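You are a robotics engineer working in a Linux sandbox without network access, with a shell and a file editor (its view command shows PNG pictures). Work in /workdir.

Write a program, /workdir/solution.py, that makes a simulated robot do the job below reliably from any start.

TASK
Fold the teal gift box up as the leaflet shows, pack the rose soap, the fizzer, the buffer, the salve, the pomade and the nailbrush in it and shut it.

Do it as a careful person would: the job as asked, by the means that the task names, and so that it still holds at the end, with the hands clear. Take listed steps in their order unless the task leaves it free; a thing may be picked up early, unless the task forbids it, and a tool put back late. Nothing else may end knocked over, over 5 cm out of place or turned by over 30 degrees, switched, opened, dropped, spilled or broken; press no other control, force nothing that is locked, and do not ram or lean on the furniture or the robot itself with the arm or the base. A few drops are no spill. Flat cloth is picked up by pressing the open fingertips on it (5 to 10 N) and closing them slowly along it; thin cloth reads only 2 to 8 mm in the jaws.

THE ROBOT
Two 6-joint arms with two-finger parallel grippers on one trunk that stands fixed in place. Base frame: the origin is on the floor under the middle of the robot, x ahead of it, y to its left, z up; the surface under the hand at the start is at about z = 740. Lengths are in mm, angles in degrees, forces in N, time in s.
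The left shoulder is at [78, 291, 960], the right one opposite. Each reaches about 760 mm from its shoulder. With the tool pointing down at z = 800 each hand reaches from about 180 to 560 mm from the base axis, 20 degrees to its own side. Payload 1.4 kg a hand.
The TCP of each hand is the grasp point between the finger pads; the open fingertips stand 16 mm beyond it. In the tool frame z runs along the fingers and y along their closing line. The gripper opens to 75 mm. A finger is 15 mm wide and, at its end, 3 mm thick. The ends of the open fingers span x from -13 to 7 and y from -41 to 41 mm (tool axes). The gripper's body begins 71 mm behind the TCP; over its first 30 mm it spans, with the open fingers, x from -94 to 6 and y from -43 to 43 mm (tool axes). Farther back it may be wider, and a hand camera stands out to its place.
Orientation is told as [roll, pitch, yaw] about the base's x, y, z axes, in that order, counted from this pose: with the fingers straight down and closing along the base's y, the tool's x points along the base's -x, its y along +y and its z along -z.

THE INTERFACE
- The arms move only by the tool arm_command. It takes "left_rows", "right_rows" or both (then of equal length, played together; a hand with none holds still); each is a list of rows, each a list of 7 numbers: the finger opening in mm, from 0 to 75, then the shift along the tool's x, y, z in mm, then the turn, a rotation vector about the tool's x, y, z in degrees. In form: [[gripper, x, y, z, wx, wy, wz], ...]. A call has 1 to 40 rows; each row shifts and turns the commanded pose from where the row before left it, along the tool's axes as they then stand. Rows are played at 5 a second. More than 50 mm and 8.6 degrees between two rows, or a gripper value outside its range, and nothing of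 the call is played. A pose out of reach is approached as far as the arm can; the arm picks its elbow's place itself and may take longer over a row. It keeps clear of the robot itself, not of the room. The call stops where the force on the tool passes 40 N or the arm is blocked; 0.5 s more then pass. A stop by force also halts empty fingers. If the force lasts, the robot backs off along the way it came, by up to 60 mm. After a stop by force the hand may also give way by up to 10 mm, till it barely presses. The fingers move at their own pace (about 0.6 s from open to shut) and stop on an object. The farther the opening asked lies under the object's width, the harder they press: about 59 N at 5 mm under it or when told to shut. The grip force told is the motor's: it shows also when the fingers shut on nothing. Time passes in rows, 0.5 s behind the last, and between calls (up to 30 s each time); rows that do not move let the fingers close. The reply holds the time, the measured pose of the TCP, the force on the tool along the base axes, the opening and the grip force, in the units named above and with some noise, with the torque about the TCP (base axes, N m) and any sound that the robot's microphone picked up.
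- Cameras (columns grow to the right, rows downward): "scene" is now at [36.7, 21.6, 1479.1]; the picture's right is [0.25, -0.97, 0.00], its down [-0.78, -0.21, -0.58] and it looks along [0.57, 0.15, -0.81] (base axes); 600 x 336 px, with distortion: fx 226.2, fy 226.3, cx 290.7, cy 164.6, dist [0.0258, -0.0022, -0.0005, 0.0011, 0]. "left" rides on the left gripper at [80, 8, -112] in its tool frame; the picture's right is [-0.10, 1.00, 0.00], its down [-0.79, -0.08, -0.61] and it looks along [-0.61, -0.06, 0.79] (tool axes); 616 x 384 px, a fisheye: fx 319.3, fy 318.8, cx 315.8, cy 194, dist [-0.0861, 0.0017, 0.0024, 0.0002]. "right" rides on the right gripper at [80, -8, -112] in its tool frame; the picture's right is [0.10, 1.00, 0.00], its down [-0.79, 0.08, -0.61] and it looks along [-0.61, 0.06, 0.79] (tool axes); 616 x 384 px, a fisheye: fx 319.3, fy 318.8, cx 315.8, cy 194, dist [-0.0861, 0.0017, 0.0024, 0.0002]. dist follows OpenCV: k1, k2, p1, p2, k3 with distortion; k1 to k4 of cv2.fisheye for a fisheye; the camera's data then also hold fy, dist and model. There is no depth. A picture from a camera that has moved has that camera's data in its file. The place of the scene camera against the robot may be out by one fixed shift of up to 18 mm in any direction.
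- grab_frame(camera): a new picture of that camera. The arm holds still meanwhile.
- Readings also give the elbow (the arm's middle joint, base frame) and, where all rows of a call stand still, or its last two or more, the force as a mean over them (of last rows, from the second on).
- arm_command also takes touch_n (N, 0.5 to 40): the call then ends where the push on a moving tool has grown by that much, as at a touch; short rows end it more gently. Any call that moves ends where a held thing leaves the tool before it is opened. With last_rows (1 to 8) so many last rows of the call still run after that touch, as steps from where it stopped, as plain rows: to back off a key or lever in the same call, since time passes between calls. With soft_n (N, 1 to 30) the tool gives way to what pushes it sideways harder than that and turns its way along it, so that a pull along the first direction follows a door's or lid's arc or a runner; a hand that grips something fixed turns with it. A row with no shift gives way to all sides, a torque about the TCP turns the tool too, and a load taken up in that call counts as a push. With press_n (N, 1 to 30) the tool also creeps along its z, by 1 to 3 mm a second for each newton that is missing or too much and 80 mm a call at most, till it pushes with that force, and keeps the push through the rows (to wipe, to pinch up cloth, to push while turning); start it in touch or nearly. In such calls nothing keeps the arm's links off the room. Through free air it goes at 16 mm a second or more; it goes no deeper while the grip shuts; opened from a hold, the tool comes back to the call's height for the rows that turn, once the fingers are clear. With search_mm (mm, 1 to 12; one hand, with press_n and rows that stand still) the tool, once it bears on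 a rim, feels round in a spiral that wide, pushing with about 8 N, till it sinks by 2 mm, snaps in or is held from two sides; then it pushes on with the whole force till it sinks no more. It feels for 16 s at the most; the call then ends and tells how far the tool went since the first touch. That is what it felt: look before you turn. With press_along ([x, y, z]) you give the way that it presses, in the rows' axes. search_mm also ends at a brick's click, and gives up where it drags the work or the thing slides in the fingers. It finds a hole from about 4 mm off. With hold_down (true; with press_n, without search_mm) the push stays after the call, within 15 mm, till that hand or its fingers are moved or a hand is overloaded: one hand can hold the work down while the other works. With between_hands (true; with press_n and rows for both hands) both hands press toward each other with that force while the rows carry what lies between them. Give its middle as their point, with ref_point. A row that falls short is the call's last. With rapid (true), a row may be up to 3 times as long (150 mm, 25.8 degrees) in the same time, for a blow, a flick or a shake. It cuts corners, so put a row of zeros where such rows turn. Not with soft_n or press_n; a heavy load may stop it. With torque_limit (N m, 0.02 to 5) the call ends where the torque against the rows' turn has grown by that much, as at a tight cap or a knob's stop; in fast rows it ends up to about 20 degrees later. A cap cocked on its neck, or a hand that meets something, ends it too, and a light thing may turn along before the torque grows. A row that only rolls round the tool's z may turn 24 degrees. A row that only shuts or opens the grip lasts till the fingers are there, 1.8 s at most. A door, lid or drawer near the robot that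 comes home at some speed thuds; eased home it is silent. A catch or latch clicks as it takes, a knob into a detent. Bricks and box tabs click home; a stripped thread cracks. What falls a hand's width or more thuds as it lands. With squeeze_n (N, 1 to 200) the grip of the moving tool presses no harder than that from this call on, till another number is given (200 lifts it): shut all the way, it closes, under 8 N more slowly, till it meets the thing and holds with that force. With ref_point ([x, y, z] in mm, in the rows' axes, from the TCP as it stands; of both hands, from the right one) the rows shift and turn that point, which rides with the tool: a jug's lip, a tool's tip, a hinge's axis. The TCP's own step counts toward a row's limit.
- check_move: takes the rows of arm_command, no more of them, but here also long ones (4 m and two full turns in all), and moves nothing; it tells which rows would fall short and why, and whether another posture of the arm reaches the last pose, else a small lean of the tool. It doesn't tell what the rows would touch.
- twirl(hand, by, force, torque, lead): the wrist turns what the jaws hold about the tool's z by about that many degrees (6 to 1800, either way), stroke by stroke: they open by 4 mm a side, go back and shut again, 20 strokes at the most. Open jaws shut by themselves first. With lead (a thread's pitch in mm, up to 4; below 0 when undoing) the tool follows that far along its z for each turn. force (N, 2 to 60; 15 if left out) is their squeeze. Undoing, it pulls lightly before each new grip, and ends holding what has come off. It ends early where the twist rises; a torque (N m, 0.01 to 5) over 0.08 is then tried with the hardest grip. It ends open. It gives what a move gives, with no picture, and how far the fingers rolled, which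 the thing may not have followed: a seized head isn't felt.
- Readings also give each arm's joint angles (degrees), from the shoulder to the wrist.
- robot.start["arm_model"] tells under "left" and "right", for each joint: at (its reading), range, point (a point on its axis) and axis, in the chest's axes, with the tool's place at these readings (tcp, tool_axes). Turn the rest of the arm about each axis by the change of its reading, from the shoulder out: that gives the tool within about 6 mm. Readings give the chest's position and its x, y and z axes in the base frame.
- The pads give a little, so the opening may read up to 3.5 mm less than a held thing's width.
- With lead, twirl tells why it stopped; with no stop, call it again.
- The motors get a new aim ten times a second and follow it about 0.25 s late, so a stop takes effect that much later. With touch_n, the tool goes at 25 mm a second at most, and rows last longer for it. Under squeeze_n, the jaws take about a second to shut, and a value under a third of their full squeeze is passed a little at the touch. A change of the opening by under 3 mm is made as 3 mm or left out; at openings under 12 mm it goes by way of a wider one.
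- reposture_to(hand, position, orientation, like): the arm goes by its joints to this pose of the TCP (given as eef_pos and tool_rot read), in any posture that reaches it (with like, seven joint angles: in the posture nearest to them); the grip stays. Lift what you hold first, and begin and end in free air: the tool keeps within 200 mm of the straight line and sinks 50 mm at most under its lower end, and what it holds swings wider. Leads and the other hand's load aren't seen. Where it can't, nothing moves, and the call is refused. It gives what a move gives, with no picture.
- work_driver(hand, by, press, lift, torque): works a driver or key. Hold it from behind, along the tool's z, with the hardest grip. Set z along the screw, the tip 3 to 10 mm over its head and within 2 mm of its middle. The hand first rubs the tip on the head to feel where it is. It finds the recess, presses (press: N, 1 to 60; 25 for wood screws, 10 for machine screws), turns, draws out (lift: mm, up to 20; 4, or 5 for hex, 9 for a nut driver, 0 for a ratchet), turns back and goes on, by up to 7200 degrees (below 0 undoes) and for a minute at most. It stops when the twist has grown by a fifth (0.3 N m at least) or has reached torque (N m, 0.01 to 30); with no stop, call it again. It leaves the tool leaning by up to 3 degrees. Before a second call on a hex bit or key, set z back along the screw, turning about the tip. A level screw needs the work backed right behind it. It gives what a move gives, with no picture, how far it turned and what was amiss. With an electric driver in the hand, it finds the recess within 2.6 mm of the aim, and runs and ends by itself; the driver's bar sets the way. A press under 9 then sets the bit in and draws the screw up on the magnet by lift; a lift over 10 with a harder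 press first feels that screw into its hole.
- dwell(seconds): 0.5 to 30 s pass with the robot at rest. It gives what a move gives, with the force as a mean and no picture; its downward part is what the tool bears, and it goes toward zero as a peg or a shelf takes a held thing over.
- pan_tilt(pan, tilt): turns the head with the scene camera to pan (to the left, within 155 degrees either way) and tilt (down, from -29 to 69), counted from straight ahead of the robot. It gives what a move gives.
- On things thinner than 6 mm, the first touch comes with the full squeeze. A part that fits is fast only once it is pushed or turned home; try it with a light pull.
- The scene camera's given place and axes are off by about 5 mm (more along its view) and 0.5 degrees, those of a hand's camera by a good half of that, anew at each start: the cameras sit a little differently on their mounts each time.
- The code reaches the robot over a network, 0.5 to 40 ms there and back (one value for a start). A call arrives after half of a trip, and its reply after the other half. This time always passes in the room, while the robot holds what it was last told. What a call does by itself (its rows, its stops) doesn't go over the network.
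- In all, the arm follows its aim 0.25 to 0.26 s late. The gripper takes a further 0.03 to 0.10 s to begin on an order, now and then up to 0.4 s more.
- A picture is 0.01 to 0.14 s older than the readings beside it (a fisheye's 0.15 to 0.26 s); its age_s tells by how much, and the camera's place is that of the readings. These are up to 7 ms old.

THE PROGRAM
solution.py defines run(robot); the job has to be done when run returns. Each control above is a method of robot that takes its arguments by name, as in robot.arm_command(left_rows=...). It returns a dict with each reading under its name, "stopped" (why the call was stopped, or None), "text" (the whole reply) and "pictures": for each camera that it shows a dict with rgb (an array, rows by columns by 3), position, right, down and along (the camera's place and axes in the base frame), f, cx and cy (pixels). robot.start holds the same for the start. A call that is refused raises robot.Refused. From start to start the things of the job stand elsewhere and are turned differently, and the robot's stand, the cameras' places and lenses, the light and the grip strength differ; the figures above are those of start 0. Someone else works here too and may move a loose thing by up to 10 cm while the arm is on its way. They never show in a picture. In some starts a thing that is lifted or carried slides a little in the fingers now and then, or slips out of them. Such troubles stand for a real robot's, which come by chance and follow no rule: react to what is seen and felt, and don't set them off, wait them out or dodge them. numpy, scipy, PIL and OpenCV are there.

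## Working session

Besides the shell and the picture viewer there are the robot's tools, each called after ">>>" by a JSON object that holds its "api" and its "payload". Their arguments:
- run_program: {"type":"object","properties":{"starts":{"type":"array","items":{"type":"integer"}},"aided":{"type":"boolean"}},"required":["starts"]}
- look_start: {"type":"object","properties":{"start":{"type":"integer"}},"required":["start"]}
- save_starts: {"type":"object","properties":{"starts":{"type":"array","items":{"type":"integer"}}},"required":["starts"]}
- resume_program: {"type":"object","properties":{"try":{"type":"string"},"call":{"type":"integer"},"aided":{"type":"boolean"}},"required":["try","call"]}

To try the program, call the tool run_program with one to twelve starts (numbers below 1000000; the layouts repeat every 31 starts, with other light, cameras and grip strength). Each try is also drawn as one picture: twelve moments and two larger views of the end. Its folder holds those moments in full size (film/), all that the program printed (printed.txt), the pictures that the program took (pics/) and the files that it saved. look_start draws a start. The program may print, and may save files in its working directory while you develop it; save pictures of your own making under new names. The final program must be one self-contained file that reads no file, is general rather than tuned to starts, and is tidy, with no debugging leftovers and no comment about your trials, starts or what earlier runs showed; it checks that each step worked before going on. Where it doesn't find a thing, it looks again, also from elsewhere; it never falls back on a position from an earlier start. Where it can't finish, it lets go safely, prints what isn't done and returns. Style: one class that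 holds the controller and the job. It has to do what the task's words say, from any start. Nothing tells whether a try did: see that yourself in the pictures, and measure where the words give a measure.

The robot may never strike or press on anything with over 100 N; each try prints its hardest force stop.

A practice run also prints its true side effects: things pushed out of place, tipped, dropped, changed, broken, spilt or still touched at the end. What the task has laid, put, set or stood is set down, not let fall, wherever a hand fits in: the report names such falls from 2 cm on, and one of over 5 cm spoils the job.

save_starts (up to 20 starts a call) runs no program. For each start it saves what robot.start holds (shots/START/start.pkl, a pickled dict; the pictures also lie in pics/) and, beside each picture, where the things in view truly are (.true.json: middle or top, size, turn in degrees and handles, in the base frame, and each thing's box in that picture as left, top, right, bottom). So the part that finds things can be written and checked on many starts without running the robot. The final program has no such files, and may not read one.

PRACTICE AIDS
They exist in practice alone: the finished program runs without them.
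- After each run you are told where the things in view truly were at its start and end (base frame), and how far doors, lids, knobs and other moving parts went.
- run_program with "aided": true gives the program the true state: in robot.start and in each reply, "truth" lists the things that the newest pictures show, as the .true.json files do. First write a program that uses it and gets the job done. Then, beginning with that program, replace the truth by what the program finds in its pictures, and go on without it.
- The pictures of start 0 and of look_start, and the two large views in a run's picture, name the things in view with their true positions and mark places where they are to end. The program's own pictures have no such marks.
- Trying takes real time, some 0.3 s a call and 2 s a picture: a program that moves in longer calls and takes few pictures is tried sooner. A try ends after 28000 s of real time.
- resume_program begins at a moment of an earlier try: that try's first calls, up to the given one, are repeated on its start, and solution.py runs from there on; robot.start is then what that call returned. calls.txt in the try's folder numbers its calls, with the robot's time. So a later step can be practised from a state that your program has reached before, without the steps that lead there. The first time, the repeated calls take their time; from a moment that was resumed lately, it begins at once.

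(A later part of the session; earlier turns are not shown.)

```bash
cd /workdir && cat src/c_sight.py src/d_fold.py
```

```text
    # ------------------------------------------------------------------- sight

    def snap(self, camera):
        """Take a picture and give it the camera's calibrated place."""
        self.wait()
        picture = self.robot.grab_frame(camera=camera)["pictures"][camera]
        rgb = np.asarray(picture["rgb"], np.float32)
        r, g, b = cv2.split(cv2.GaussianBlur(rgb, (0, 0), 0.7))
        u, _, v = np.linalg.svd(np.column_stack([picture[k] for k in ("right", "down", "along")]))
        view = SimpleNamespace(
            camera=camera,
            rgb=rgb,
            teal=np.clip((np.minimum(g, b) - r - 0.3 * abs(g - b)) / (g + b + 10) / 0.22, 0, 1),
            focal=np.array([picture["f"], picture.get("fy", picture["f"])]),
            centre=np.array([picture["cx"], picture["cy"]]),
            distortion=np.array(picture.get("dist", [0.0] * 5), float),
            fisheye=picture.get("model") == "fisheye",
            mount=frame(u @ v, picture["position"]),
            arms=np.vstack([self.spheres(hand) for hand in SIDE]),
        )
        if camera in SIDE:
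            view.joints = self.joints(camera)
            p, R = forward_kinematics(camera, view.joints)[:2]
            view.mount = np.linalg.inv(frame(R, p)) @ view.mount
        T = self.camera_frame(view)
        view.axes, view.eye = T[:3, :3], T[:3, 3]
        return view

    def camera_frame(self, view, cal=None):
        if view.camera == "scene":
            return self.head @ view.mount
        cal = self.arms[view.camera].cal if cal is None else cal
        p, R, _ = true_pose(view.camera, view.joints, cal)
        return frame(R, p) @ view.mount @ frame(turn(cal[15:18]), cal[18:21])

    @staticmethod
    def laid_flat(box):
        """The nearest pose in which the box's floor lies on the table."""
        x = unit(box[:3, 0] * [1, 1, 0])
        y = np.cross(EZ, x) * np.sign(np.linalg.det(box))
        return frame(np.column_stack([x, y, EZ]), [*box[:2, 3], TABLE])

    def box_guesses(self, view, yaws):
        """Poses in which the box covers the picture's largest teal patch, the best first."""
        count, labels, stats, _ = cv2.connectedComponentsWithStats(np.uint8(view.teal > 0.5))
        pixels = np.argwhere(np.ones(labels.shape)[::4, ::4]) * 4
        rays = sight_lines(view, pixels[:, ::-1])
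        spots = at_height(view, rays, TABLE)
        near = (abs(spots[:, :2] - [420, 0]) < [330, 520]).all(1) & unhidden(view, rays)
        rays, spots, labels = rays[near], spots[near], labels[tuple(pixels[near].T)]
        if not labels.any():
            return []
        patch = labels == np.bincount(labels)[1:].argmax() + 1
        guesses = []
        for yaw in yaws:
            box = frame(turn(yaw * EZ) @ self.box[:3, :3], spots[patch].mean(0))
            for _ in range(2):
                covered = np.isfinite(cast(view.eye, rays, panel_frames(box, self.angles))).any(0)
                if covered.any():
                    box[:3, 3] += spots[patch].mean(0) - spots[covered].mean(0)
            guesses.append(((covered != patch).sum(), box))
        return [box for _, box in sorted(guesses, key=lambda guess: guess[0])]

    def find_box(self, yaws=range(-40, 41, 10)):
        """With both arms out of the way, find the box in the scene camera's picture."""
        self.park(*SIDE)
        doubt = 1.0 if np.allclose(self.head, np.eye(4)) else 0.01
        spread = np.r_[20, 20, doubt * np.array([12, 0.5, 0.5]), 8, [0.1] * len(CREASES)]
        for pan, tilt in ((0, 62), (15, 52), (-15, 52)):
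            self.reading = self.robot.pan_tilt(pan=pan, tilt=tilt)
            view = self.snap("scene")
            fits = [
                fit_box(view, box, self.angles, box[:3, 3], spread, (10, 6, 4, 2, 2))
                for box in self.box_guesses(view, yaws)[:4]
            ]
            fit = max(fits, key=lambda fit: fit.quality, default=None)
            if fit and fit.quality > 0.7:
                self.box, self.angles = self.laid_flat(fit.box), fit.angles
                self.head = self.box @ np.linalg.inv(fit.box) @ self.head
                return
        raise RuntimeError("the box cannot be found")

    @staticmethod
    def scan_crease(view, fit, name):
        """The two angles of one crease for which a picture shows most of the expected edges."""
        support = {}
        for angle in np.arange(0.0, 121.0, 4.0):
            frames = panel_frames(fit.box, {**fit.angles, name: angle})
            points, away, _, clear = outline(view, frames)
            found = find_edges(view, points, away, clear, 4)[1] if clear.any() else clear
            support[angle] = (found - 0.4) @ clear
        return sorted(support, key=support.get)[-2:]

    def look(self, hand, *changed):
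        """Measure the box from a hand's camera; changed are creases that were just worked."""
        self.feel_command(hand)
        view = self.snap(hand)
        tip = self.pose(hand)[0]
        loose = [0.3 + 0.03 * abs(self.angles[n]) * (n not in self.locked) for n in CREASES]
        loose += 15.0 * np.isin(CREASES, changed)
        loose += 6.0 * np.array([" ear" in n and PANELS[n].parent in changed for n in CREASES])
        spread = np.r_[8, 8, 2.5, 0.4, 0.4, 3, loose]
        fit = fit_box(view, self.box, self.angles, tip, spread, (30, 16, 8, 4, 3))
        for name in changed:
            for angle in self.scan_crease(view, fit, name):
                other = fit_box(view, fit.box, {**fit.angles, name: angle}, tip, spread, (6, 4, 3))
                fit = max(fit, other, key=lambda fit: fit.support)
        self.fit = fit
        if fit.quality < 0.6:
            raise RuntimeError("the box is not where it was")
        self.arms[hand].box, self.box = fit.box, self.laid_flat(fit.box)
        self.angles = {**fit.angles, **self.locked}

    def viewpoints(self, hand, count):
        """Well spread postures from which a hand's camera sees much of the flat blank."""
        random = np.random.default_rng(1)
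        postures = []
        for _ in range(1500):
            heading = turn(EZ * (random.uniform(-115, 115) - 30 * SIDE[hand]))
            R = turn([*random.uniform(-32, 32, 2), 0]) @ heading @ tool_axes(-EZ, -EX)
            target = place(self.box, [random.uniform(-70, 70), random.uniform(-110, 250), 0])
            eye = target - R @ [-0.4, 0.0, 0.92] * random.uniform(190, 300)
            tip = eye - R @ [80.0, 0.0, -128.0]
            q = self.solve(hand, tip, R)
            if tip[2] > TABLE + 55 and tip[1] * SIDE[hand] > -120 and joint_margin(q) > 5:
                x = self.spheres(hand, q)[:-12, 0]
                if x.max() < 530 and x.min() > 150 and self.headroom(hand, q, 50.0) > 5:
                    postures.append((eye[2], q))
        postures = np.array([q for _, q in sorted(postures, key=lambda entry: -entry[0])])
        chosen = list(postures[:1])
        while len(chosen) < min(count, len(postures)):
            apart = np.linalg.norm((postures[:, None] - chosen) * [1, 1, 1, 1, 1.5, 0.7], axis=2)
            chosen.append(postures[apart.min(1).argmax()])
        return chosen[:1] + sorted(chosen[1:], key=lambda q: q[5] * -np.sign(chosen[0][5]))

    def calibrate_arm(self, hand):
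        """Learn the arm's and its camera's errors from pictures of the flat blank."""
        arm = self.arms[hand]
        spread = np.r_[25, 25, 15, 4, 4, 4, [0.1] * len(CREASES)]
        sightings = []

        def misfit(cal):
            errors = [(cal - CAL_MEAN) / CAL_SPREAD]
            for view, tip, box, weight in sightings:
                moved = frame(view.axes, view.eye) @ np.linalg.inv(self.camera_frame(view, cal))
                D = moved @ self.box @ np.linalg.inv(box)
                errors.append(weight @ np.r_[place(D, tip) - tip, turn_vector(D[:3, :3])])
            return np.concatenate(errors)

        for q in self.viewpoints(hand, 12):
            self.add_swing(hand, q, opening=0.0)
            self.play()
            view, tip = self.snap(hand), self.pose(hand)[0]
            fit = fit_box(view, self.box, self.angles, tip, spread, (50, 40, 25, 12, 6, 3, 3))
            if fit.quality > 0.65:
                seen = np.linalg.inv(fit.information[:6, :6] + np.diag(spread[:6] ** -2))
                doubt = seen + np.diag([0.4] * 3 + [0.08] * 3) ** 2
                sightings.append((view, tip, fit.box, np.linalg.cholesky(np.linalg.inv(doubt)).T))
                arm.cal = least_squares(misfit, arm.cal, loss="soft_l1", f_scale=2, max_nfev=8).x
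        self.park(hand)
        self.misfit = misfit(arm.cal)
        return len(sightings) >= 8 and np.median(abs(misfit(arm.cal))) < 1.8

    def calibrate(self):
        """Find the flat blank and calibrate both arms on it."""
        self.find_box(range(0, 360, 10))
        self.box[:3, 0] *= np.sign(self.box[0, 0])
        self.lid_hand = "left" if self.box[1, 1] > 0 else "right"
        self.front_hand = OTHER[self.lid_hand]
        for hand in SIDE:
            for _ in range(3):
                before = self.box
                calibrated = self.calibrate_arm(hand)
                self.find_box()
                if calibrated and abs((self.box - before) * [200, 200, 0, 1]).max() < 2.5:
                    break
            else:
                raise RuntimeError(f"the {hand} arm cannot be calibrated")

    # ----------------------------------------------------------------- folding

    def slant(self, hand, *spots):
        """Finger and camera directions, in the box frame, for work at some spots.

        The tool leans toward its shoulder, no more than it must.
        """
        out = place(self.box, np.mean(spots, 0)) - [60.0, 300.0 * SIDE[hand], 0.0]
        out = self.box[:3, :3].T @ unit(out * [1, 1, 0])
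        slants = [(out * sin(lean) - EZ * cos(lean), -out) for lean in range(0, 45, 4)]
        spots = [spot + z * EZ for spot in spots for z in (0, 70)]
        return max(slants, key=lambda s: min(18, *(self.margin(hand, spot, *s) for spot in spots)))

    def hold(self, hand, spot, force, slant=None):
        """Press the box to the table with a fingertip."""
        spot = np.array([*spot, CARD])
        slant = slant or self.slant(hand, spot)
        self.hover(hand, spot + 75 * EZ, *slant, opening=0.0)
        self.look(hand)
        self.add_reach(hand, spot + 5 * EZ, *slant, step=10.0)
        self.reach(hand, spot, *slant, push=-force * EZ, step=2.0)

    def withdraw(self, *hands):
        for hand in hands:
            self.lift(hand)
        self.park(*hands)

    def slide_blank(self, x, y):
        """Slide the blank square to the robot, with a fingertip of each hand pressed on it."""
        spots = {self.front_hand: np.array([0.0, -25, CARD]), self.lid_hand: np.array([0.0, 190, CARD])}
        mirror = SIDE[self.lid_hand]
        goal = frame(np.diag([1.0, mirror, 1.0]), [x, y * mirror, TABLE])
        for _ in range(6):
            self.find_box()
            start = self.box
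            ways = {hand: place(goal, spot) - place(start, spot) for hand, spot in spots.items()}
            far = max(np.linalg.norm(way) for way in ways.values())
            if far < 12:
                return
            slants = {}
            for hand, spot in spots.items():
                slants[hand] = self.slant(hand, spot, spot + 1.2 * ways[hand] @ start[:3, :3])
                self.hover(hand, spot + 70 * EZ, *slants[hand], opening=0.0)
            for hand, spot in spots.items():
                self.look(hand)
                self.reach(hand, spot + 4 * EZ, *slants[hand], step=10.0)
            for hand, spot in spots.items():
                self.add_reach(hand, spot, *slants[hand], push=-7 * EZ, step=1.6)
            self.play()
            twist = turn_vector(goal[:3, :3] @ start[:3, :3].T)
            for hand, spot in spots.items():
                first = self.pose(hand, q=self.arms[hand].goal)[0] - place(start, spot)
                pull = 4 * ways[hand] / max(np.linalg.norm(ways[hand]), 15)
                self.add_line(hand, push=pull * 0.99 - 7 * EZ)
                for t in np.linspace(0, 1.15 + 7 / far, int(far / 8) + 3)[1:]:
                    box = frame(turn(twist * t) @ start[:3, :3], (start + (goal - start) * t)[:3, 3])
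                    self.add_line(hand, place(box, spot) + first)
            self.play()
            for hand in spots:
                self.add_line(hand, self.pose(hand)[0] + 3 * EZ, push=np.zeros(3))
            self.play()
            for hand in spots:
                self.lift(hand)
            self.box = goal
        raise RuntimeError("the blank does not slide into place")

    @staticmethod
    def pinch_pose(plan, roll, gap, height=0.0, back=None):
        """One fingertip stands back from a crease; the other is rolled up about it."""
        outward, tilt = plan.panel.outward, plan.twist * max(roll - 10, 0)
        across = outward * cos(roll) + EZ * sin(roll)
        along = (outward * sin(roll) - EZ * cos(roll)) * cos(tilt) + plan.side * sin(tilt)
        height += CARD / 2 + 2 * sin(roll) + 4 * abs(sin(tilt))
        anchor = plan.spot - (back or plan.back) * outward + height * EZ
        return anchor, along, plan.side, -across * gap / 2

    @staticmethod
    def pinch_gap(plan, roll, angle):
        """The opening at which such a pinch holds its panel at an angle."""
        ahead = angle - roll
        if ahead < 90:
            return plan.back * cos(roll) + plan.panel.length * cos(ahead) + CARD / 2 * sin(ahead)
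        return (CARD / 2 + plan.back * sin(angle) + CARD * cos(angle)) / sin(ahead)

    def plan_pinch(self, hand, name, goal, liked=EZ):
        """The pinch, among places along a crease, in which the hand can roll farthest."""
        panel, angle = PANELS[name], max(self.angles[name], 0.0)
        tangent = np.cross(EZ, panel.outward)
        plans = []
        for shift, side, twist in product(range(-36, 37, 18), (tangent, -tangent), (0, -0.5, 0.5)):
            for roll in range(58 if angle < LOW else 46, 9, -4):
                plan = SimpleNamespace(panel=panel, angle=angle, side=side, twist=twist, roll=roll)
                plan.spot = panel.crease + shift * tangent
                plan.back, plan.goal = 5.0, roll + angle
                if angle >= LOW:
                    back = (panel.length - 12) * sin(goal - roll) / sin(roll)
                    plan.back, plan.goal = min(back, 48.0, 68 - panel.length * cos(angle)), goal
                poses = [ABOVE, (-6, 70, 8), (10, 70, 15), (roll, 70)]
                poses.append((roll, self.pinch_gap(plan, roll, plan.goal)))
                worst = min(self.margin(hand, *self.pinch_pose(plan, *pose)) for pose in poses)
                if worst > 2:
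                    plan.merit = roll + 0.1 * min(worst, 20) + 5 * side @ liked
                    plan.merit -= 0.02 * abs(shift) + 6 * abs(twist)
                    plans.append(plan)
                    break
        if not plans:
            raise RuntimeError(f"the {name} is out of reach")
        return max(plans, key=lambda plan: plan.merit)

    def pinch(self, hand, plan, dip):
        """Pin the card at a crease with one finger and fold the panel up with the other.

        dip is how much lower than the pinning fingertip the other one is set.
        Gives the angle that the panel was folded to.
        """
        pose, gap_at = partial(self.pinch_pose, plan), partial(self.pinch_gap, plan)
        width = gap_at(0, plan.angle)
        gap, level = min(75.0, width + 10), -np.degrees(dip / width)
        above = 8 + plan.panel.length * sin(plan.angle)
        self.add_reach(hand, *pose(level, gap, above), opening=gap, step=10.0)
        self.reach(hand, *pose(level, gap, 7), step=10.0)
        self.settle(hand, 2.5)
        self.add_reach(hand, *pose(level, gap), push=-4.0 * EZ, step=1.2)
        self.reach(hand, *pose(level, gap), push=-20.0 * EZ, step=6.0)
        roll = (self.pry if plan.angle < LOW else self.bend_over)(hand, plan, level)
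        held = self.opening(hand)
        reached = min(np.arange(roll, 180.0), key=lambda angle: abs(gap_at(roll, angle) - held - 4))
        for gap in np.linspace(held, 70, 6)[1:]:
            self.add_reach(hand, *pose(roll, gap), opening=gap, push=-5.0 * EZ * (gap < 70))
        self.add_reach(hand, *pose(max(roll - 10, 10), 70, 15))
        self.reach(hand, *pose(*ABOVE), opening=75.0)
        return 0.0 if plan.angle < 15 and held < width - 20 else reached

    def pry(self, hand, plan, level):
        """Take a low panel between its crease and its edge, and roll it up."""
        pose = partial(self.pinch_pose, plan)
        plan.back = 0.0
        width = self.pinch_gap(plan, 0, plan.angle)
        self.reach(hand, *pose(level, width - 2), opening=width - 20, squeeze=24.0)
        self.wait()
        for roll in np.minimum([2, 15, 30, 45, 60], plan.roll):
            self.reach(hand, *pose(roll, self.opening(hand) + 2), step=5.0, squeeze=15.0)
            lost = plan.angle < 15 and self.opening(hand) < width - 15
            if roll == plan.roll or lost:
                return roll

    def bend_over(self, hand, plan, level):
        """Close the fingers while rolling, so that the outer one pushes a raised panel over."""
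        closing = 8.0
        for roll in np.minimum([level, 3, 8, 14, 21, 28, 35, 42] + [50] * 6, plan.roll):
            gap = self.opening(hand)
            angle = plan.goal if roll == plan.roll else min(plan.goal, roll + 78)
            asked = max(gap - closing - 10, self.pinch_gap(plan, roll, angle) - 4)
            pose = self.pinch_pose(plan, roll, max(gap - closing, asked) + 2)
            self.reach(hand, *pose, opening=asked, push=-20.0 * EZ, step=4.0, squeeze=13.0)
            closing = np.clip(gap - self.opening(hand), 0, 8)
            if roll == plan.roll and closing < 1:
                break
        return roll

    def fold(self, hand, name, rest, limit):
        """Fold a panel over, at most to limit, until it stays near the angle rest."""
        side, misses = EZ, 0
        for _ in range(12):
            angle = self.angles[name]
            goal = min(limit if angle > 50 else 125, 18 + rest / self.set_share)
            plan = self.plan_pinch(hand, name, goal, side)
            if side @ plan.side < 0.5:
                side = plan.side
                self.hover(hand, *self.pinch_pose(plan, *ABOVE), opening=75.0)
                self.look(hand, name)
                continue
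            reached = self.pinch(hand, plan, CARD + 1 + misses % 3 if angle < 8 else 1.5)
            self.angles[name] = max(angle, (reached - 18) * self.set_share)
            self.look(hand, name)
            if reached > goal - 6 and angle >= LOW:
                self.set_share = float(np.clip(self.angles[name] / (goal - 18), 0.5, 0.9))
            misses += self.angles[name] < angle + 3
            if self.angles[name] > rest - 4 or goal == limit < reached + 8:
                break
        if self.angles[name] < rest - 20:
            raise RuntimeError(f"the {name} does not stay up")

    def fold_side_walls(self):
        for name, x in (("far wall", 375), ("near wall", 410)):
            self.slide_blank(x, -40)
            self.fold(self.front_hand, name, 80, 134)
        self.park(self.front_hand)

    def fold_wings(self):
        self.slide_blank(400, -105)
        for name in ("far wing", "near wing"):
            self.fold(self.lid_hand, name, 93, 170)
        self.fold(self.lid_hand, "flap", 50, 105)
        self.park(self.lid_hand)

    def ear_pose(self, name, angle, height=0.0):
        """The fingers stand astride an ear, which is turned to an angle."""
        panel = PANELS[name]
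        wall = (self.angles[panel.parent] + 86) / 2
        T = panel_frames(np.eye(4), {**self.angles, name: angle, panel.parent: wall})[name]
        way = np.sign(panel.crease[0])
        side = way * (panel.outward * cos(max(angle, 20)) - way * EX * sin(max(angle, 20)))
        top = place(T, [144 * way, *panel.crease[1:]] + 38 * panel.outward)
        return top + height * EZ, -EZ, side, 19 * EZ - 6 * side

    def fold_ear(self, hand, name):
        """Turn an ear in between the nearly shut fingers, which spares the wall that bears it."""
        pose = partial(self.ear_pose, name)
        self.hover(hand, *pose(30, 40), opening=60.0)
        self.look(hand, name)
        for goal in (147, 152, 156):
            angle = max(self.angles[name], 0.0)
            if angle > 62:
                return
            self.add_reach(hand, *pose(angle, 25), opening=70.0)
            self.reach(hand, *pose(angle), step=8.0)
            self.settle(hand, 5.0)
            self.grip(hand, 5.0)
            for now in np.linspace(angle, goal, 16):
                self.add_reach(hand, *pose(now))
            self.play()
            for now in np.linspace(goal, 75, 8):
                self.add_reach(hand, *pose(now), opening=5.0 if now > 115 else 18.0)
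            self.reach(hand, *pose(75, 45), opening=50.0, step=8.0)
            self.angles[name] = 72.0
            self.look(hand, name)
        raise RuntimeError(f"the {name} does not stay in")

    def fold_ears(self):
        self.slide_blank(375, -10)
        for end, hand, y in (("front", self.front_hand, 200), ("back", self.lid_hand, -160)):
            self.hold(OTHER[hand], (0, y), 12.0)
            for side in ("far", "near"):
                self.fold_ear(hand, f"{side} {end} ear")
            self.withdraw(*SIDE)
```

```bash
cd /workdir && cat src/e_tray.py src/z_dev.py build.py e1.py e5.py mock.py
```

```text
    # -------------------------------------------------- front wall, back wall, lid

    @staticmethod
    def rolled(y, z, roll, gap=0.0):
        """A fingertip on the box's midline, rolled toward the lid.

        With a positive gap the finger nearer the lid is meant, with a negative one the other.
        """
        R = turn(roll * EX)
        return np.array([0.0, y, z]), R @ -EZ, -EX, R @ EY * gap / 2

    def outside(self, name, distance, clear=0.0, **angles):
        """The y and z of a point on a panel's outer face, some distance from its crease."""
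        angles = {key.replace("_", " "): angle for key, angle in angles.items()}
        T, panel = panel_frames(np.eye(4), {**self.angles, **angles})[name], PANELS[name]
        return place(T, panel.crease + distance * panel.outward - (CARD / 2 + clear) * EZ)[1:]

    def crease_inner_wall(self):
        self.fold(self.front_hand, "inner wall", 58, 165)
        self.park(self.front_hand)

    def raise_front_wall(self):
        """Lift the front wall by its crease until a finger fits under it, then push it up."""
        hand = self.front_hand

        def pose(angle, distance, roll=40, height=0):
            y, z = self.outside("front wall", distance, front_wall=angle)
            return self.rolled(y, z + height, roll, -75)

        self.hold(self.lid_hand, (-15, 30), 20.0, self.rolled(0, 0, -18)[1:3])
        self.hover(hand, *pose(0, 90, height=60), opening=75.0)
        self.look(hand, "inner wall")
        self.add_reach(hand, *pose(0, 90, height=25), step=10.0)
        self.reach(hand, *pose(0, 70, height=7), step=10.0)
        self.reach(hand, *pose(0, 66, height=2), push=-3 * EZ, step=1.5)
        self.reach(hand, *pose(0, 50, height=2), push=4 * EY - EZ, step=3.0)
        for angle in range(10, 61, 10):
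            self.add_reach(hand, *pose(angle, 52), push=turn(-angle * EX) @ [0, 2, 3], step=4.0)
        self.play()
        self.add_reach(hand, *pose(30, 75), push=0 * EZ, step=6.0)
        self.reach(hand, *pose(8, 62, 50), step=6.0)
        for angle, roll in ((12, 50), (30, 50), (45, 50), (60, 48), (75, 45), (90, 42)):
            push = turn(-angle * EX) @ EZ * (2 + angle / 30)
            self.add_reach(hand, *pose(angle, 38, roll), push=push, step=4.0)
        self.play()
        self.insist(hand, 12.0)

    def roll_in(self):
        """Press the inner wall down over the ears, which draws the sides in, and pinch it flat."""
        hand = self.front_hand
        for roll, gap in ((58, 75), (58, 55), (44, 48)):
            self.add_reach(hand, *self.rolled(-83, 40, roll, -gap), opening=gap, step=4.0)
        self.play(squeeze_n=20.0)
        for z, roll, gap, force in ((66, 34, 47, 3), (60, 24, 46, 7), (57, 12, 50, 10)):
            pose = self.rolled(-45, z, roll, gap)
            self.add_reach(hand, *pose, opening=gap, push=-force * EZ, step=3.0)
        for force in range(11, 34, 2):
            pose = self.rolled(-45, 60 - force, 0, 55)
            self.reach(hand, *pose, opening=55.0, push=-force * EZ, step=3.0)
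            if self.in_box(hand)[2] < 22:
                break
        else:
            raise RuntimeError("the inner wall does not go down")
        self.reach(hand, *self.rolled(-47, 11, 0, 55), push=-EZ, step=6.0)
        for gap in (48, 42, 36):
            self.add_reach(hand, *self.rolled(-47, 11, 0, gap), opening=gap, step=3.0)
        for gap in (30, 24, 18, 13, 9):
            self.reach(hand, *self.rolled(-83, 10, 0, -gap), opening=gap - 4, step=2.0, squeeze=35.0)
        self.grip(hand, 0.0, 45.0)
        self.wait()
        if not 6 < self.opening(hand) < 11.5:
            raise RuntimeError("the inner wall does not lie flat")

    def lock_tabs(self):
        """Press on the rim while the pinch keeps the tabs over their slots, until they click."""
        hand, presser = self.front_hand, self.lid_hand
        slant = turn(-22 * EX) @ turn(-5 * EY) @ -EZ, turn(240 * EZ) @ EX
        self.lift(presser, 90)
        self.add_reach(presser, [-50, 20, 90], *slant)
        self.reach(presser, [-64, -76, 78], *slant)
        self.reach(presser, [-64, -77, 63], *slant, step=6.0)
        self.settle(presser)
        self.reach(presser, [-64, -77, 56], *slant, push=-5 * EZ, step=1.5)
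        self.clicks = 0
        for force in (15, 20, 24, 27, 30, 33, 33):
            self.grip(hand, 13.0)
            self.grip(hand, 0.0, 8.0)
            self.reach(presser, [-64, -77, 54], *slant, push=-force * EZ, step=3.0)
            self.wait()
            if self.clicks >= 2:
                break
        else:
            raise RuntimeError("the tabs do not click home")
        self.locked = dict.fromkeys(TRAY, 89.5)
        self.angles.update(self.locked)
        self.move(presser, push=0 * EZ)
        self.reach(presser, [-60, -20, 110], *slant)
        self.grip(hand, 40.0)
        self.park(presser)
        self.lift(hand, 85)

    def take_tray(self, x, y):
        """Take the tray by its front wall and slide it to a place, square to the robot."""
        hand, arm, mirror = self.front_hand, self.arms[self.front_hand], SIDE[self.lid_hand]
        self.hover(hand, *self.rolled(-78, 85, 0), opening=45.0)
        self.look(hand)
        self.reach(hand, *self.rolled(-78, 18, 0), step=8.0)
        self.settle(hand, 2.0)
        self.grip(hand, 0.0, 25.0)
        goal = frame(np.diag([1.0, mirror, 1.0]), [x, y * mirror, TABLE])
        arm.box, self.box = goal @ np.linalg.inv(self.box) @ arm.box, goal
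        self.reach(hand, *self.rolled(-78, 18, 0), step=6.0)
        self.look(hand)

    def tuck_back_ears(self):
        """Push the back ears right in: while they stick out they jam the back wall."""
        hand = self.lid_hand
        self.move(self.front_hand, push=-15 * EZ)
        for name, way in (("far back ear", 1), ("near back ear", -1)):
            slant = np.array([0.25 + 0.25 * way, -0.3, -1]), -EX
            self.hover(hand, [48 * way, 118, 80], *slant, opening=0.0)
            self.look(hand, name)
            if self.angles[name] < 86:
                self.add_reach(hand, [48 * way, 118, 28], *slant, step=8.0)
                self.add_reach(hand, [48 * way, 80, 28], *slant, step=6.0)
                self.add_reach(hand, [58 * way, 48, 28], *slant, step=6.0)
                self.reach(hand, [85 * way, 30, 28], *slant, push=3 * way * EX, step=4.0)
                self.add_reach(hand, [55 * way, 50, 28], *slant, push=0 * EX, step=8.0)
                self.lift(hand, 85)
                self.look(hand, name)
            if self.angles[name] < 84:
                raise RuntimeError(f"the {name} does not stay in")
        self.move(self.front_hand, push=0 * EZ)

    def raise_back_wall(self):
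        """Tilt the tray to get a finger under the lid, and push the back wall up with it."""
        holder, hand = self.front_hand, self.lid_hand
        self.take_tray(390, -80)
        self.tuck_back_ears()
        self.hover(hand, *self.rolled(325, 75, -60), opening=0.0)
        self.look(hand)
        self.reach(holder, *self.rolled(-85, 19, 22), step=5.0)
        self.add_reach(hand, *self.rolled(310, 33, -60), step=10.0)
        self.reach(hand, *self.rolled(240, 33, -60), step=10.0)
        self.add_reach(hand, *self.rolled(236, 72, -60), step=5.0)
        self.reach(holder, *self.rolled(-78, 18, 0), step=5.0)
        self.move(holder, push=-12 * EZ)
        for back, lid, distance, roll, force in (
            (35, 12, 120, -60, 1),
            (48, 13, 100, -65, 1),
            (60, 8, 50, -65, 2),
            (70, 3, 10, -62, 3),
            (90, 0, 10, -58, 4),
        ):
            pose = self.rolled(*self.outside("lid", distance, 3, back_wall=back, lid=lid), roll)
            self.reach(hand, *pose, push=turn(back * EX) @ EZ * force, step=6.0)
        for distance, clear in ((20, 3), (135, 15)):
            pose = self.rolled(*self.outside("lid", distance, clear, back_wall=53, lid=0), -66)
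            self.reach(hand, *pose, push=0 * EZ, step=8.0)
        self.move(holder, push=0 * EZ)
        self.grip(holder, 40.0)
        self.lift(holder, 90)
        self.angles.update({"back wall": 54.0, "lid": 0.0})
        self.look(holder, "back wall")
        if self.angles["back wall"] < 35:
            raise RuntimeError("the back wall does not stay up")

    def bring_lid_over(self):
        """Push the lid most of the way over, with the other hand on the rim to steady the box."""
        front, hand = self.front_hand, self.lid_hand
        self.hover(front, *self.rolled(-85, 85, 50, -6), opening=0.0)
        self.look(front, "back wall", "lid")
        self.reach(front, *self.rolled(-79, 60, 50, -6), step=8.0)
        self.settle(front)
        self.reach(front, *self.rolled(-79, 52, 50, -6), push=-5 * EZ, step=1.5)
        self.reach(front, *self.rolled(-79, 52, 50, -6), push=2 * EY - 15 * EZ, step=4.0)
        self.hover(hand, *self.rolled(290, 125, -68), height=70.0, opening=0.0)
        self.reach(hand, *self.rolled(*self.outside("lid", 135, 15), -68))
        for back, lid, distance, roll, force in (
            (54, 0, 135, -68, 0),
            (72, 5, 132, -64, 1),
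            (90, 15, 126, -58, 1),
            (91, 32, 120, -48, 1),
            (91, 48, 115, -40, 1.5),
            (91, 64, 110, -35, 2),
        ):
            lid = max(lid, self.angles["lid"])
            y, z = self.outside("lid", distance, 1, back_wall=back, lid=lid)
            push = turn((back + lid) * EX) @ EZ * force
            self.add_reach(hand, *self.rolled(y, z, roll), push=push, step=5.0)
        self.play()
        self.move(front, push=0 * EZ)
        self.add_reach(front, *self.rolled(-85, 62, 55), step=4.0)
        self.add_reach(front, *self.rolled(-120, 75, 55), step=8.0)
        self.reach(front, *self.rolled(-120, 125, 35))
        self.angles.update({"back wall": 90.0, "lid": 64.0})
        self.look(front, "lid")
        if not 56 < self.angles["lid"] < 72:
            raise RuntimeError("the lid does not come over")

    def add_fork(self, lid, flap, slope, force, above=0.0):
        """Queue a move of the front hand with one finger on the lid and the other on its flap."""
        y, z = self.outside("flap", 20, 1, back_wall=90, lid=lid, flap=flap)
        gap = (20 * sin(flap) - 2.5 * cos(flap) + CARD) / sin(slope)
        push = force * np.array([0, sin(lid), -cos(lid)]) - min(force, 0.5) * EZ
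        pose = self.rolled(y, z + above, slope + lid - 90, -gap)
        self.add_reach(self.front_hand, *pose, opening=gap, push=push, step=4.0)

    def tuck_flap(self):
        """Bend the flap in against a finger behind the box, and lower it behind the front wall.

        The flap is left springy, because it is its pressure on that wall that keeps the lid shut.
        """
        front, back = self.front_hand, self.lid_hand
        lid, flap = self.angles["lid"], self.angles["flap"]
        self.grip(front, 32.0, 60.0)
        self.add_fork(lid, flap, 42, 0, above=18.0)
        self.play()
        self.settle(front)
        self.add_fork(67, flap, 42, 0.5)
        self.play()
        self.lift(back, 125)
        self.add_reach(back, *self.rolled(105, 80, -50))
        self.add_reach(back, *self.rolled(100, 42, -55), step=8.0)
        self.reach(back, *self.rolled(86, 42, -55), step=3.0)
        for force in np.arange(1.0, 7.0, 0.7):
            self.add_fork(70, min(62 + 14 * force, 106), min(40 + 4 * force, 52), force)
            self.add_line(back, push=-force * EY, step=0.5)
            self.play()
            if force > 3 and self.in_box(back)[1] - self.in_box(front)[1] < 156:
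                break
        self.add_fork(80, 106, 52, force)
        self.play()
        self.add_line(back, push=0 * EY, step=1.5)
        for roll, gap in ((36, 34), (30, 39), (24, 44), (18, 50)):
            pose = self.rolled(-52, 73, roll, gap)
            self.add_reach(front, *pose, opening=gap, push=-2 * EZ, step=5.0)
        self.reach(front, *self.rolled(-54, 53, 15, 50), push=-2 * EZ, step=3.0)
        self.insist(front, 8.0)
        self.reach(back, *self.rolled(125, 75, -50))
        self.lift(front, 110)
        self.angles.update({"lid": 90.0, "flap": 90.0})

    def steps(self):
        return [self.calibrate, self.fold_side_walls, self.fold_ears, self.crease_inner_wall, self.raise_front_wall, self.roll_in, self.lock_tabs, self.fold_wings, self.raise_back_wall, self.bring_lid_over, self.tuck_flap]


import pickle, os, sys, time, traceback
np.set_printoptions(precision=1, suppress=True, linewidth=200)
TRUE = {'left side':'near wall','right side':'far wall','wall top':'rim','lid flap':'flap','left lid wing':'near wing','right lid wing':'far wing'}
QUIET=False
class Spy:
    def __init__(s, r, n): s.r=r; s.start=r.start; s.Refused=r.Refused; s.n=n; s.log=[]; s.seen={}; s.new={}
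    def __getattr__(s, k):
        def f(**a):
            o=getattr(s.r,k)(**a); s.n+=1; s.log.append((s.n,k,a,o))
            ex=[l for l in o['text'].split('\n') if not l.startswith(('time','left_','right_','chest','head','left joints','right joints'))]
            if k=='arm_command' and 'left the tool' in o['text']: print('L',end='')
            elif k in('arm_command','dwell') and [l for l in ex if not l.startswith('stops so far')]: print('  !!',s.n,' | '.join(ex)[:260])
            for t in o.get('truth',[]):
                n=t['name'][14:]; n=TRUE.get(n,n).replace('left','near').replace('right','far')
                if 'now' in t and abs(s.seen.get(n,0)-t['now'])>1.4: s.seen[n]=t['now']; s.new[n]='%.0f'%t['now']
                if t['name']=='teal gift box':
                    b=np.array([*t['centre'][:2],t['yaw'],t['tilt']])
                    if abs(b-s.seen.get('box',0)).max()>1.5: s.seen['box']=b; s.new['box']='%g,%g,y%g,t%g'%tuple(b)
            return o
        return f
    def news(s):
        o=' '.join(f'{k}={v}' for k,v in s.new.items()); s.new={}; return o
class Dev(BoxPacker):
    def play(s, **o):
        hs=[h for h,a in s.arms.items() if a.queue]
        try: super().play(**o)
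        finally:
            f=sys._getframe(1)
            while f.f_code.co_name in('move','reach','hover','lift','settle'): f=f.f_back
            for h in hs[-1:]:
                a=s.arms[h]
                if not QUIET and a.box is not None and f.f_code.co_name not in('park','feel_command','calibrate_arm','slide_blank'):
                    B=a.box[:3,:3].T; r=lambda v:' '.join('%.0f'%x for x in v)
                    if 'roll' in f.f_locals and f.f_code.co_name in('bend_over','pry'):
                        e=B@(s.pose(h,a.point)[0]-s.pose(h,a.point,a.goal)[0]); (f.f_locals['roll']>20 and 'reached' not in f.f_locals) and print('[%.0f g%.0f f%.0f %s]'%(f.f_locals['roll'],s.opening(h),s.reading[h+'_finger_force'],' '.join(v for k,v in s.robot.new.items() if k!='box')),end=''); s.robot.new={k:v for k,v in s.robot.new.items() if k=='box'}; continue
                    if f.f_code.co_name in('pinch','pry','bend_over','fold'): continue
                    print(' .',s.robot.n,f.f_code.co_name+('%.0f'%f.f_locals['now'] if 'now' in f.f_locals else ''),h[0],'at',r(s.in_box(h)),'e',r(B@(s.pose(h,a.point)[0]-s.pose(h,a.point,a.goal)[0])),'F',r(B@s.force(h)),'g%.0f/%.0f f%.0f'%(s.opening(h),a.opening,s.reading[h+'_finger_force']),s.robot.news())
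    def look(s,h,*c):
        s.fit=None; keep(s,str(s.robot.n))
        try: return super().look(h,*c)
        finally:
            f=s.fit
            if f and (not QUIET or QUIET==1.5): print(' look',s.robot.n,h[0],'q%.2f'%f.quality,*['%s~%.0f'%(n,f.angles[n])+'(%.0f)'%s.robot.seen.get(n,0) for n in c],s.robot.news())
    def find_box(s,*a):
        super().find_box(*a); print(' found',s.robot.n,s.box[:3,3],'yaw%.1f'%np.degrees(np.arctan2(s.box[1,0],s.box[0,0])),s.robot.news())
    def calibrate_arm(s,h):
        ok=super().calibrate_arm(h); print(' cal',h,ok,(len(s.misfit)-21)//6,'%.2f'%np.mean(s.misfit**2),s.arms[h].cal); return ok
marks={}
def keep(d,name): marks[name]=pickle.dumps({**{k:v for k,v in d.__dict__.items() if k not in('robot','fit','misfit')},'n':d.robot.n})
def restore(d,st):
    for h,a in st.pop('arms',{}).items(): d.arms[h].__dict__.update(a.__dict__)
    d.__dict__.update(st)
def run(robot):
    st=pickle.loads(STATE) if STATE else {'n':0}
    spy=Spy(robot,st.pop('n')); d=Dev(spy); restore(d,st)
    try:
        for name in STEPS or [f.__name__ for f in d.steps()]:
            print('==',name,'from call',spy.n,'t=%.0f'%d.reading['time'])
            keep(d,name)
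            (d.attempt(getattr(d,name)) if hasattr(d,'attempt') and RETRY else getattr(d,name)()) if hasattr(d,name) else globals()[name](d)
        keep(d,'end'); print('== end',spy.n)
    except Exception as e:
        print('FAILED',spy.n,repr(e),[(f.name,f.lineno) for f in traceback.extract_tb(e.__traceback__)[1:]])
    print('last',{k:(round(v) if k!='box' else v) for k,v in spy.seen.items()})
    if 'mock' not in vars(type(robot)): pickle.dump(marks,open('marks.pkl','wb')); pickle.dump((robot.start,spy.log),open('log.pkl','wb'))
"""build.py [rundir:mark|-] [steps,comma] [extra.py]  -> dev solution.py"""
import sys,glob,pickle,os
a=sys.argv[1:]+[None]*3
src=''.join(open(f).read() for f in sorted(glob.glob('src/[a-x]*.py')))+open('src/z_dev.py').read()
st=None
if a[0] and a[0]!='-':
    d,m=a[0].split(':'); d=glob.glob(f'runs/{d}*')[0]; st=pickle.load(open(d+'/marks.pkl','rb'))[m]; print('resume',os.path.basename(d),'call',pickle.loads(st)['n'])
src+=f"\nRETRY={bool(os.environ.get('RETRY'))}\nSTEPS={a[1].split(',') if a[1] and a[1]!='-' else None}\n"+(open(a[2]).read() if a[2] else '')+f"\nSTATE={st!r}\n"
open('solution.py','w').write(src)
QUIET=1.5
QUIET=True
NAMES=['rose soap','fizzer','buffer','salve','pomade','nailbrush']
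def exp(d):
    d.calibrate()
    T={}
    for pan,tilt in ((0,48),(0,62)):
        d.reading=d.robot.pan_tilt(pan=pan,tilt=tilt); keep(d,'scene%d'%tilt); d.snap('scene')
        T.update({t['name']:t for t in d.robot.log[-1][3]['truth']})
    for hand in SIDE:
        for n in NAMES:
            c=np.array(T[n]['centre'])
            if c[1]*SIDE[hand]<=0: continue
            out=unit((c-[60,300*SIDE[hand],0])*[1,1,0])
            for pitch,back in [(p,0) for p in range(0,41,5)]+[(40,b) for b in range(20,200,20)]:
                R=tool_axes(out*sin(pitch)-EZ*cos(pitch),-out)
                q=d.solve(hand,c-R[:,2]*75-out*back,R)
                if joint_margin(q)>8 and (pitch>=25 or c[0]<520 or abs(c[1])>330): break
            d.add_swing(hand,q,opening=75.0); d.play(); keep(d,n); d.snap(hand)
        d.park(hand)
"""kinematic dry run of solution.py; vision is stubbed"""
import sys,io,contextlib,pickle,numpy as np
g={}; exec(compile(open('solution.py').read(),'solution.py','exec'),g); globals().update({k:v for k,v in g.items() if not k.startswith('__')})
import lib
ST=int(sys.argv[1]) if len(sys.argv)>1 else 31
JOINT_STIFFNESS[:]=1e9; JOINT_FRICTION[:]=1e-6
R0=np.diag([-1.,1,-1]); D=[]; msgs=[]
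class Mock:
    mock=True
    class Refused(Exception): pass
    def __init__(s):
        s.start=pickle.loads(STATE)['reading'] if STATE else lib.start(ST); s.L={**s.start,'text':'time','truth':[],'stopped':None}
        s.T={h:(np.array(s.L[h+'_eef_pos']),lib.rpy(*s.L[h+'_tool_rot'])) for h in SIDE}; s.n=0
    def arm_command(s,left_rows=None,right_rows=None,**k):
        rows={h:r for h,r in (('left',left_rows),('right',right_rows)) if r}; w={}; d=D[0]; s.n+=1
        for i in range(len(left_rows or right_rows)):
            for h,r in rows.items():
                r=r[i]; assert np.linalg.norm(r[1:4])<50 and np.linalg.norm(r[4:])<8.6,r
                p,R=s.T[h]; p=p+R@r[1:4]; R=R@turn(r[4:]); s.T[h]=p,R; q=inverse_kinematics(h,p,R)
                s.L.update({h+'_eef_pos':list(p),h+'_tool_rot':list(lib.to_rpy(R)),h+'_joint angles':list(np.insert(q,2,0)),h+'_opening':r[0]})
                if joint_margin(q)<3: w[h+' q']=q.round()
            B={h:arm_spheres(h,inverse_kinematics(h,*s.T[h]),d.arms[h].cal,s.L[h+'_opening']) for h in SIDE}
            a,b=B['left'],B['right']; m=(np.linalg.norm(a[:,None,:3]-b[:,:3],axis=2)-a[:,3:]-b[:,3]).min()
            if m<20: w['hands']=round(min(w.get('hands',99),m))
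            for h in rows:
                C=B[h]; z=(C[56:,2]-C[56:,3]).min()-740
                if z<22: w[h+' table']=round(min(z,w.get(h+' table',99)))
                C=C[:-6]; z=(np.hypot(np.maximum(C[:,0]-160-d.arms[h].cal[6],0),np.maximum(C[:,2]-893,0))-C[:,3]).min()
                if z<15: w[h+' deck']=round(min(z,w.get(h+' deck',99)))
                fr=panel_frames(d.box,d.angles); T=np.array(list(fr.values()))[EDGES.owners]; Pp=np.einsum('nij,nj->ni',T[:,:3,:3],EDGES.points)+T[:,:3,3]
                Cc=B[h][16:]; dd=np.linalg.norm(Cc[:,None,:3]-Pp,axis=2)-Cc[:,3:]; z=dd.min()
                if z<6 and z<w.get(h+' box',(99,))[0]: i_,j_=np.unravel_index(dd.argmin(),dd.shape); w[h+' box']=(round(z),int(i_+16),list(PANELS)[EDGES.owners[j_]])
                z=(C[:,0]+C[:,3]).max()
                if z>620: w[h+' xmax']=round(max(z,w.get(h+' xmax',0)))
            s.L['time']+=.2
        if w:
            f=sys._getframe(); ln=[]
            while f:
                if f.f_code.co_filename=='solution.py' and f.f_code.co_name not in('f','play','run','move','reach'): ln.append(f'{f.f_code.co_name}:{f.f_lineno}'+(' '+f.f_locals['name'] if 'name' in f.f_locals else ''))
                f=f.f_back
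            msgs.append(f'call {s.n} {w} {ln[:3]}')
        return dict(s.L)
    def dwell(s,**k): return dict(s.L)
    pan_tilt=dwell
def init(s,r):
    BoxPacker.__init__(s,r); D.append(s)
def add_row(s,h):
    if not hasattr(s,'synced'):
        s.synced=1
        for k,a in s.arms.items(): m.T[k]=a.command=forward_kinematics(k,a.goal)[:2]
    BoxPacker.add_row(s,h)
def look(s,h,*c):
    s.arms[h].box=s.box; f=sys._getframe(1)
    if f.f_code.co_name=='fold' and 'reached' in f.f_locals: s.angles[c[0]]=.66*(f.f_locals['plan'].goal-14)
    if f.f_code.co_name=='tuck_back_ears': s.angles[c[0]]+=9
def find_box(s,yaws=()):
    s.park(*SIDE)
    if len(yaws)>20: o,y=lib.boxpose(lib.truth(ST)); s.box=frame(turn(y*EZ),o)
def cal(s,h):
    for q in s.viewpoints(h,12): s.add_swing(h,q); s.play()
    s.park(h); return True
Dev.snap=lambda s,c:None; Dev.__init__=init; Dev.look=look; Dev.find_box=find_box; Dev.calibrate_arm=cal; Dev.add_row=add_row
m=Mock(); out=io.StringIO()
with contextlib.redirect_stdout(out): run(m)
print('\n'.join([l for l in out.getvalue().split('\n') if l.startswith(('FAIL','#'))]+msgs[:int(os.environ.get('N',12))])); print('calls',m.n,'time',round(m.L['time']),'warnings',len(msgs))
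```

```bash
cd /workdir && cat lib.py replay.py rc.py items_data.py sv.py tr.py; ls runs | tail -12; ls v | tail
```

```text
import pickle,json,numpy as np,glob
def start(s): return pickle.load(open(f'/workdir/shots/{s}/start.pkl','rb'))
def truth(s):
    T={}
    for f in glob.glob(f'/workdir/shots/{s}/pics/*.true.json'):
        for t in json.load(open(f))['things']:
            t=dict(t); t.pop('box',None); T[t['name']]=t
    return T
exec(open('/workdir/dev/kin.py').read()); exec(open('/workdir/dev/cam.py').read())
def boxpose(T):
    b=T['teal gift box']; c=np.array(b['centre'][:2]); 
    M={'lid flap':(0,303.7),'lid':(0,207.1),'left lid wing':(-110.8,210.5),'right lid wing':(110.8,210.5),'inner wall':(0,-161.6),'front wall':(0,-106.2),'back wall':(0,106.2),'wall top':(0,-134),'left side':(-121.1,0),'right side':(121.1,0),'left back ear':(-120.9,105.8),'right back ear':(120.9,105.8),'left front ear':(-120.9,-107.4),'right front ear':(120.9,-107.4)}
    A=[(0,0)];Bq=[c]
    for k,v in M.items():
        if 'teal gift box '+k in T: A.append(v);Bq.append(T['teal gift box '+k]['centre'][:2])
    A=np.array(A,float)@[1,1j];Bq=np.array(Bq,float)@[1,1j]
    z=((Bq-Bq.mean())*np.conj(A-A.mean())).sum()+1e3*np.exp(1j*np.radians(b['yaw'])); z/=abs(z); o=Bq.mean()-z*A.mean()
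    return np.array([o.real,o.imag,740]),np.degrees(np.angle(z))
exec(open('/workdir/dev/model.py').read())
exec(open('/workdir/dev/cal.py').read())
"""offline helpers on the real source: load(run) -> (start, log); Replay robot gives logged replies in order"""
import glob,pickle,sys
exec(''.join(open(f).read() for f in sorted(glob.glob('/workdir/src/[a-z]*.py'))))
STATE=None;STEPS=None;RETRY=False
def rundir(n): return sorted(glob.glob(f"/workdir/runs/{n}*"))[0]
def load(n): return pickle.load(open(rundir(n)+'/log.pkl','rb'))
def mark(n,m): return pickle.loads(pickle.load(open(rundir(n)+'/marks.pkl','rb'))[m])
class Replay:
    mock=True
    class Refused(Exception): pass
    def __init__(s,n,at=0):
        s.start,s.log=load(n); s.i=0; s.seek(at)
    def seek(s,at): s.i=next((i for i,l in enumerate(s.log) if l[0]>at),0)
    def __getattr__(s,k):
        def f(**a):
            j=next(i for i in range(s.i,len(s.log)) if s.log[i][1]=='grab_frame')
            if k=='grab_frame': s.i=j+1; return s.log[j][3]
            return s.log[j-1][3]
        return f
def view_at(d,r,call):
    r.seek(call-1); cam=r.log[r.i][2]['camera']; d.robot=r; return d.snap(cam)
def draw(view,box,angles,reach=3,sc=1.5):
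    im=cv2.resize(np.uint8(view.rgb[...,::-1]),None,fx=sc,fy=sc,interpolation=cv2.INTER_CUBIC)
    P,A,O,F=outline(view,panel_frames(box,angles))
    if len(P):
        px,found=find_edges(view,P,A,F,reach)
        for a,b,f,fr in zip(project(view,P),px,found,F):
            cv2.circle(im,tuple(np.int32(np.round((a+.5)*sc-.5))),1,((0,255,0) if fr else (255,255,0)) if f and np.linalg.norm(a-b)<1.5 else ((0,0,255) if fr else (255,0,255)),-1)
    return im[::-1,::-1].copy() if view.camera!='scene' else im
def tile(ims,cols,out='/workdir/v/a.png'):
    H=max(i.shape[0] for i in ims);W=max(i.shape[1] for i in ims); o=np.zeros((-(-len(ims)//cols)*H,cols*W,3),np.uint8)
    for k,i in enumerate(ims): o[k//cols*H:k//cols*H+i.shape[0],k%cols*W:k%cols*W+i.shape[1]]=i
    cv2.imwrite(out,o)
def state(spec):
    n,m=spec.split(':'); r=Replay(n); d=BoxPacker(r); st=mark(n,m); st.pop('n'); restore(d,st); return d
def gap_between(a,b): return (np.linalg.norm(a[:,None,:3]-b[:,:3],axis=2)-a[:,3:]-b[:,3]).min()
"""rc.py run: redo the calibration offline"""
exec(open('/workdir/replay.py').read())
r=Replay(sys.argv[1]); ims=[]
class B(BoxPacker):
    def play(s,**k):
        for a in s.arms.values(): a.queue=[]
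    def park(s,*h): pass
    def snap(s,c):
        r.i=next(i for i in range(r.i,len(r.log)) if r.log[i][2].get('camera')==c); return super().snap(c)
    def calibrate_arm(s,h):
        ims.clear(); ok=super().calibrate_arm(h); m=s.misfit[21:].reshape(-1,6); print('\n',h,ok,np.linalg.norm(m,axis=1),s.arms[h].cal)
        if h==(sys.argv+['right'])[2]: tile(ims,4)
        return ok
f0=fit_box
def fit_box(view,*a):
    f=f0(view,*a)
    if view.fisheye: print('%.2f/%d'%(f.quality,f.support),end=' '); ims.append(draw(view,f.box,f.angles,sc=.55))
    return f
B(r).calibrate()
"""views of the item collection runs, with truth in the program's frame"""
exec(open('/workdir/replay.py').read())
NAMES=['rose soap','fizzer','buffer','salve','pomade','nailbrush']
def collect(pattern):
    out=[]
    for d in sorted(glob.glob('/workdir/runs/'+pattern)):
        n=d.split('/')[-1]; M=pickle.load(open(d+'/marks.pkl','rb')); r=Replay(n); T={}
        for _,k,a,o in r.log:
            if k=='grab_frame': T.update({t['name']:t for t in o.get('truth',[])})
        e=SimpleNamespace(name=n,views={},truth={})
        for m in ['scene48','scene62']+NAMES:
            if m not in M: continue
            st=pickle.loads(M[m]); c=st.pop('n'); b=BoxPacker(r); restore(b,st); r.seek(c)
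            j=next(i for i in range(r.i,len(r.log)) if r.log[i][1]=='grab_frame')
            e.views[m]=b.snap(r.log[j][2]['camera']); e.d=b
        off=e.d.box[:2,3]-np.array(T['teal gift box']['centre'][:2])
        for m in NAMES: e.truth[m]=np.r_[T[m]['centre'][:2]+off,T[m]['yaw']]
        out.append(e)
    return out
exec(open('/workdir/items_data.py').read())
import lib
def shot(s):
    st=lib.start(s)
    class R:
        start=st
        def dwell(self,**k): return {**st,'text':''}
        def grab_frame(self,**k): return st
    b=BoxPacker(R()); v=b.snap('scene'); v.arms[:,3]+=22; T=lib.truth(s)
    return 's%d'%s,v,{m:np.r_[T[m]['centre'][:2],T[m]['yaw']] for m in NAMES if m in T}
def scenes(): return [(e.name[4:]+m[5:],e.views[m],e.truth) for e in collect('071_*') for m in ('scene62','scene48')]
def show(v,S,n):
    c,_,seen=top_view(v,TABLE); im=np.uint8(np.clip(np.exp(c)-8,0,255))[...,::-1].copy()
    for m,col in ((S.bare,(0,255,0)),(S.stand,(0,0,255))):
        cv2.drawContours(im,cv2.findContours(np.uint8(m),cv2.RETR_LIST,cv2.CHAIN_APPROX_NONE)[0],-1,col,1)
    for p in S.spots: cv2.circle(im,(int((p[1]+720)/CELL),int((p[0]-150)/CELL)),3,(0,255,255),-1)
    r=int((S.edge-150)/CELL); im[r]=255
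    im=cv2.resize(im[::-1,::-1],None,fx=.66,fy=.66,interpolation=cv2.INTER_AREA); cv2.putText(im,n,(3,14),0,.5,(0,255,255),1); return im
"""tr.py run name,name [from to]: truth per call"""
import sys,pickle,glob
s,log=pickle.load(open(glob.glob(f'runs/{sys.argv[1]}*')[0]+'/log.pkl','rb'))
names=sys.argv[2].split(','); lo,hi=(int(x) for x in sys.argv[3:5]) if len(sys.argv)>3 else (0,1e9); last=None
for n,k,a,o in log:
    if not lo<=n<=hi: continue
    T={t['name'].replace('teal gift box ','').replace('teal gift ',''):t for t in o.get('truth',[])}
    row=[(T[m].get('now',None) if 'now' in T[m] else (T[m]['centre'],T[m].get('yaw'),T[m].get('tilt'))) if m in T else '-' for m in names]
    if row!=last: print(n,k[:4],*row)
    last=row
065_start31
066_start31
067_start31
068_start31
069_start31
070_start31
071_start23
071_start25
071_start27
071_start30
071_start5
071_start9
a.png
b.png
```

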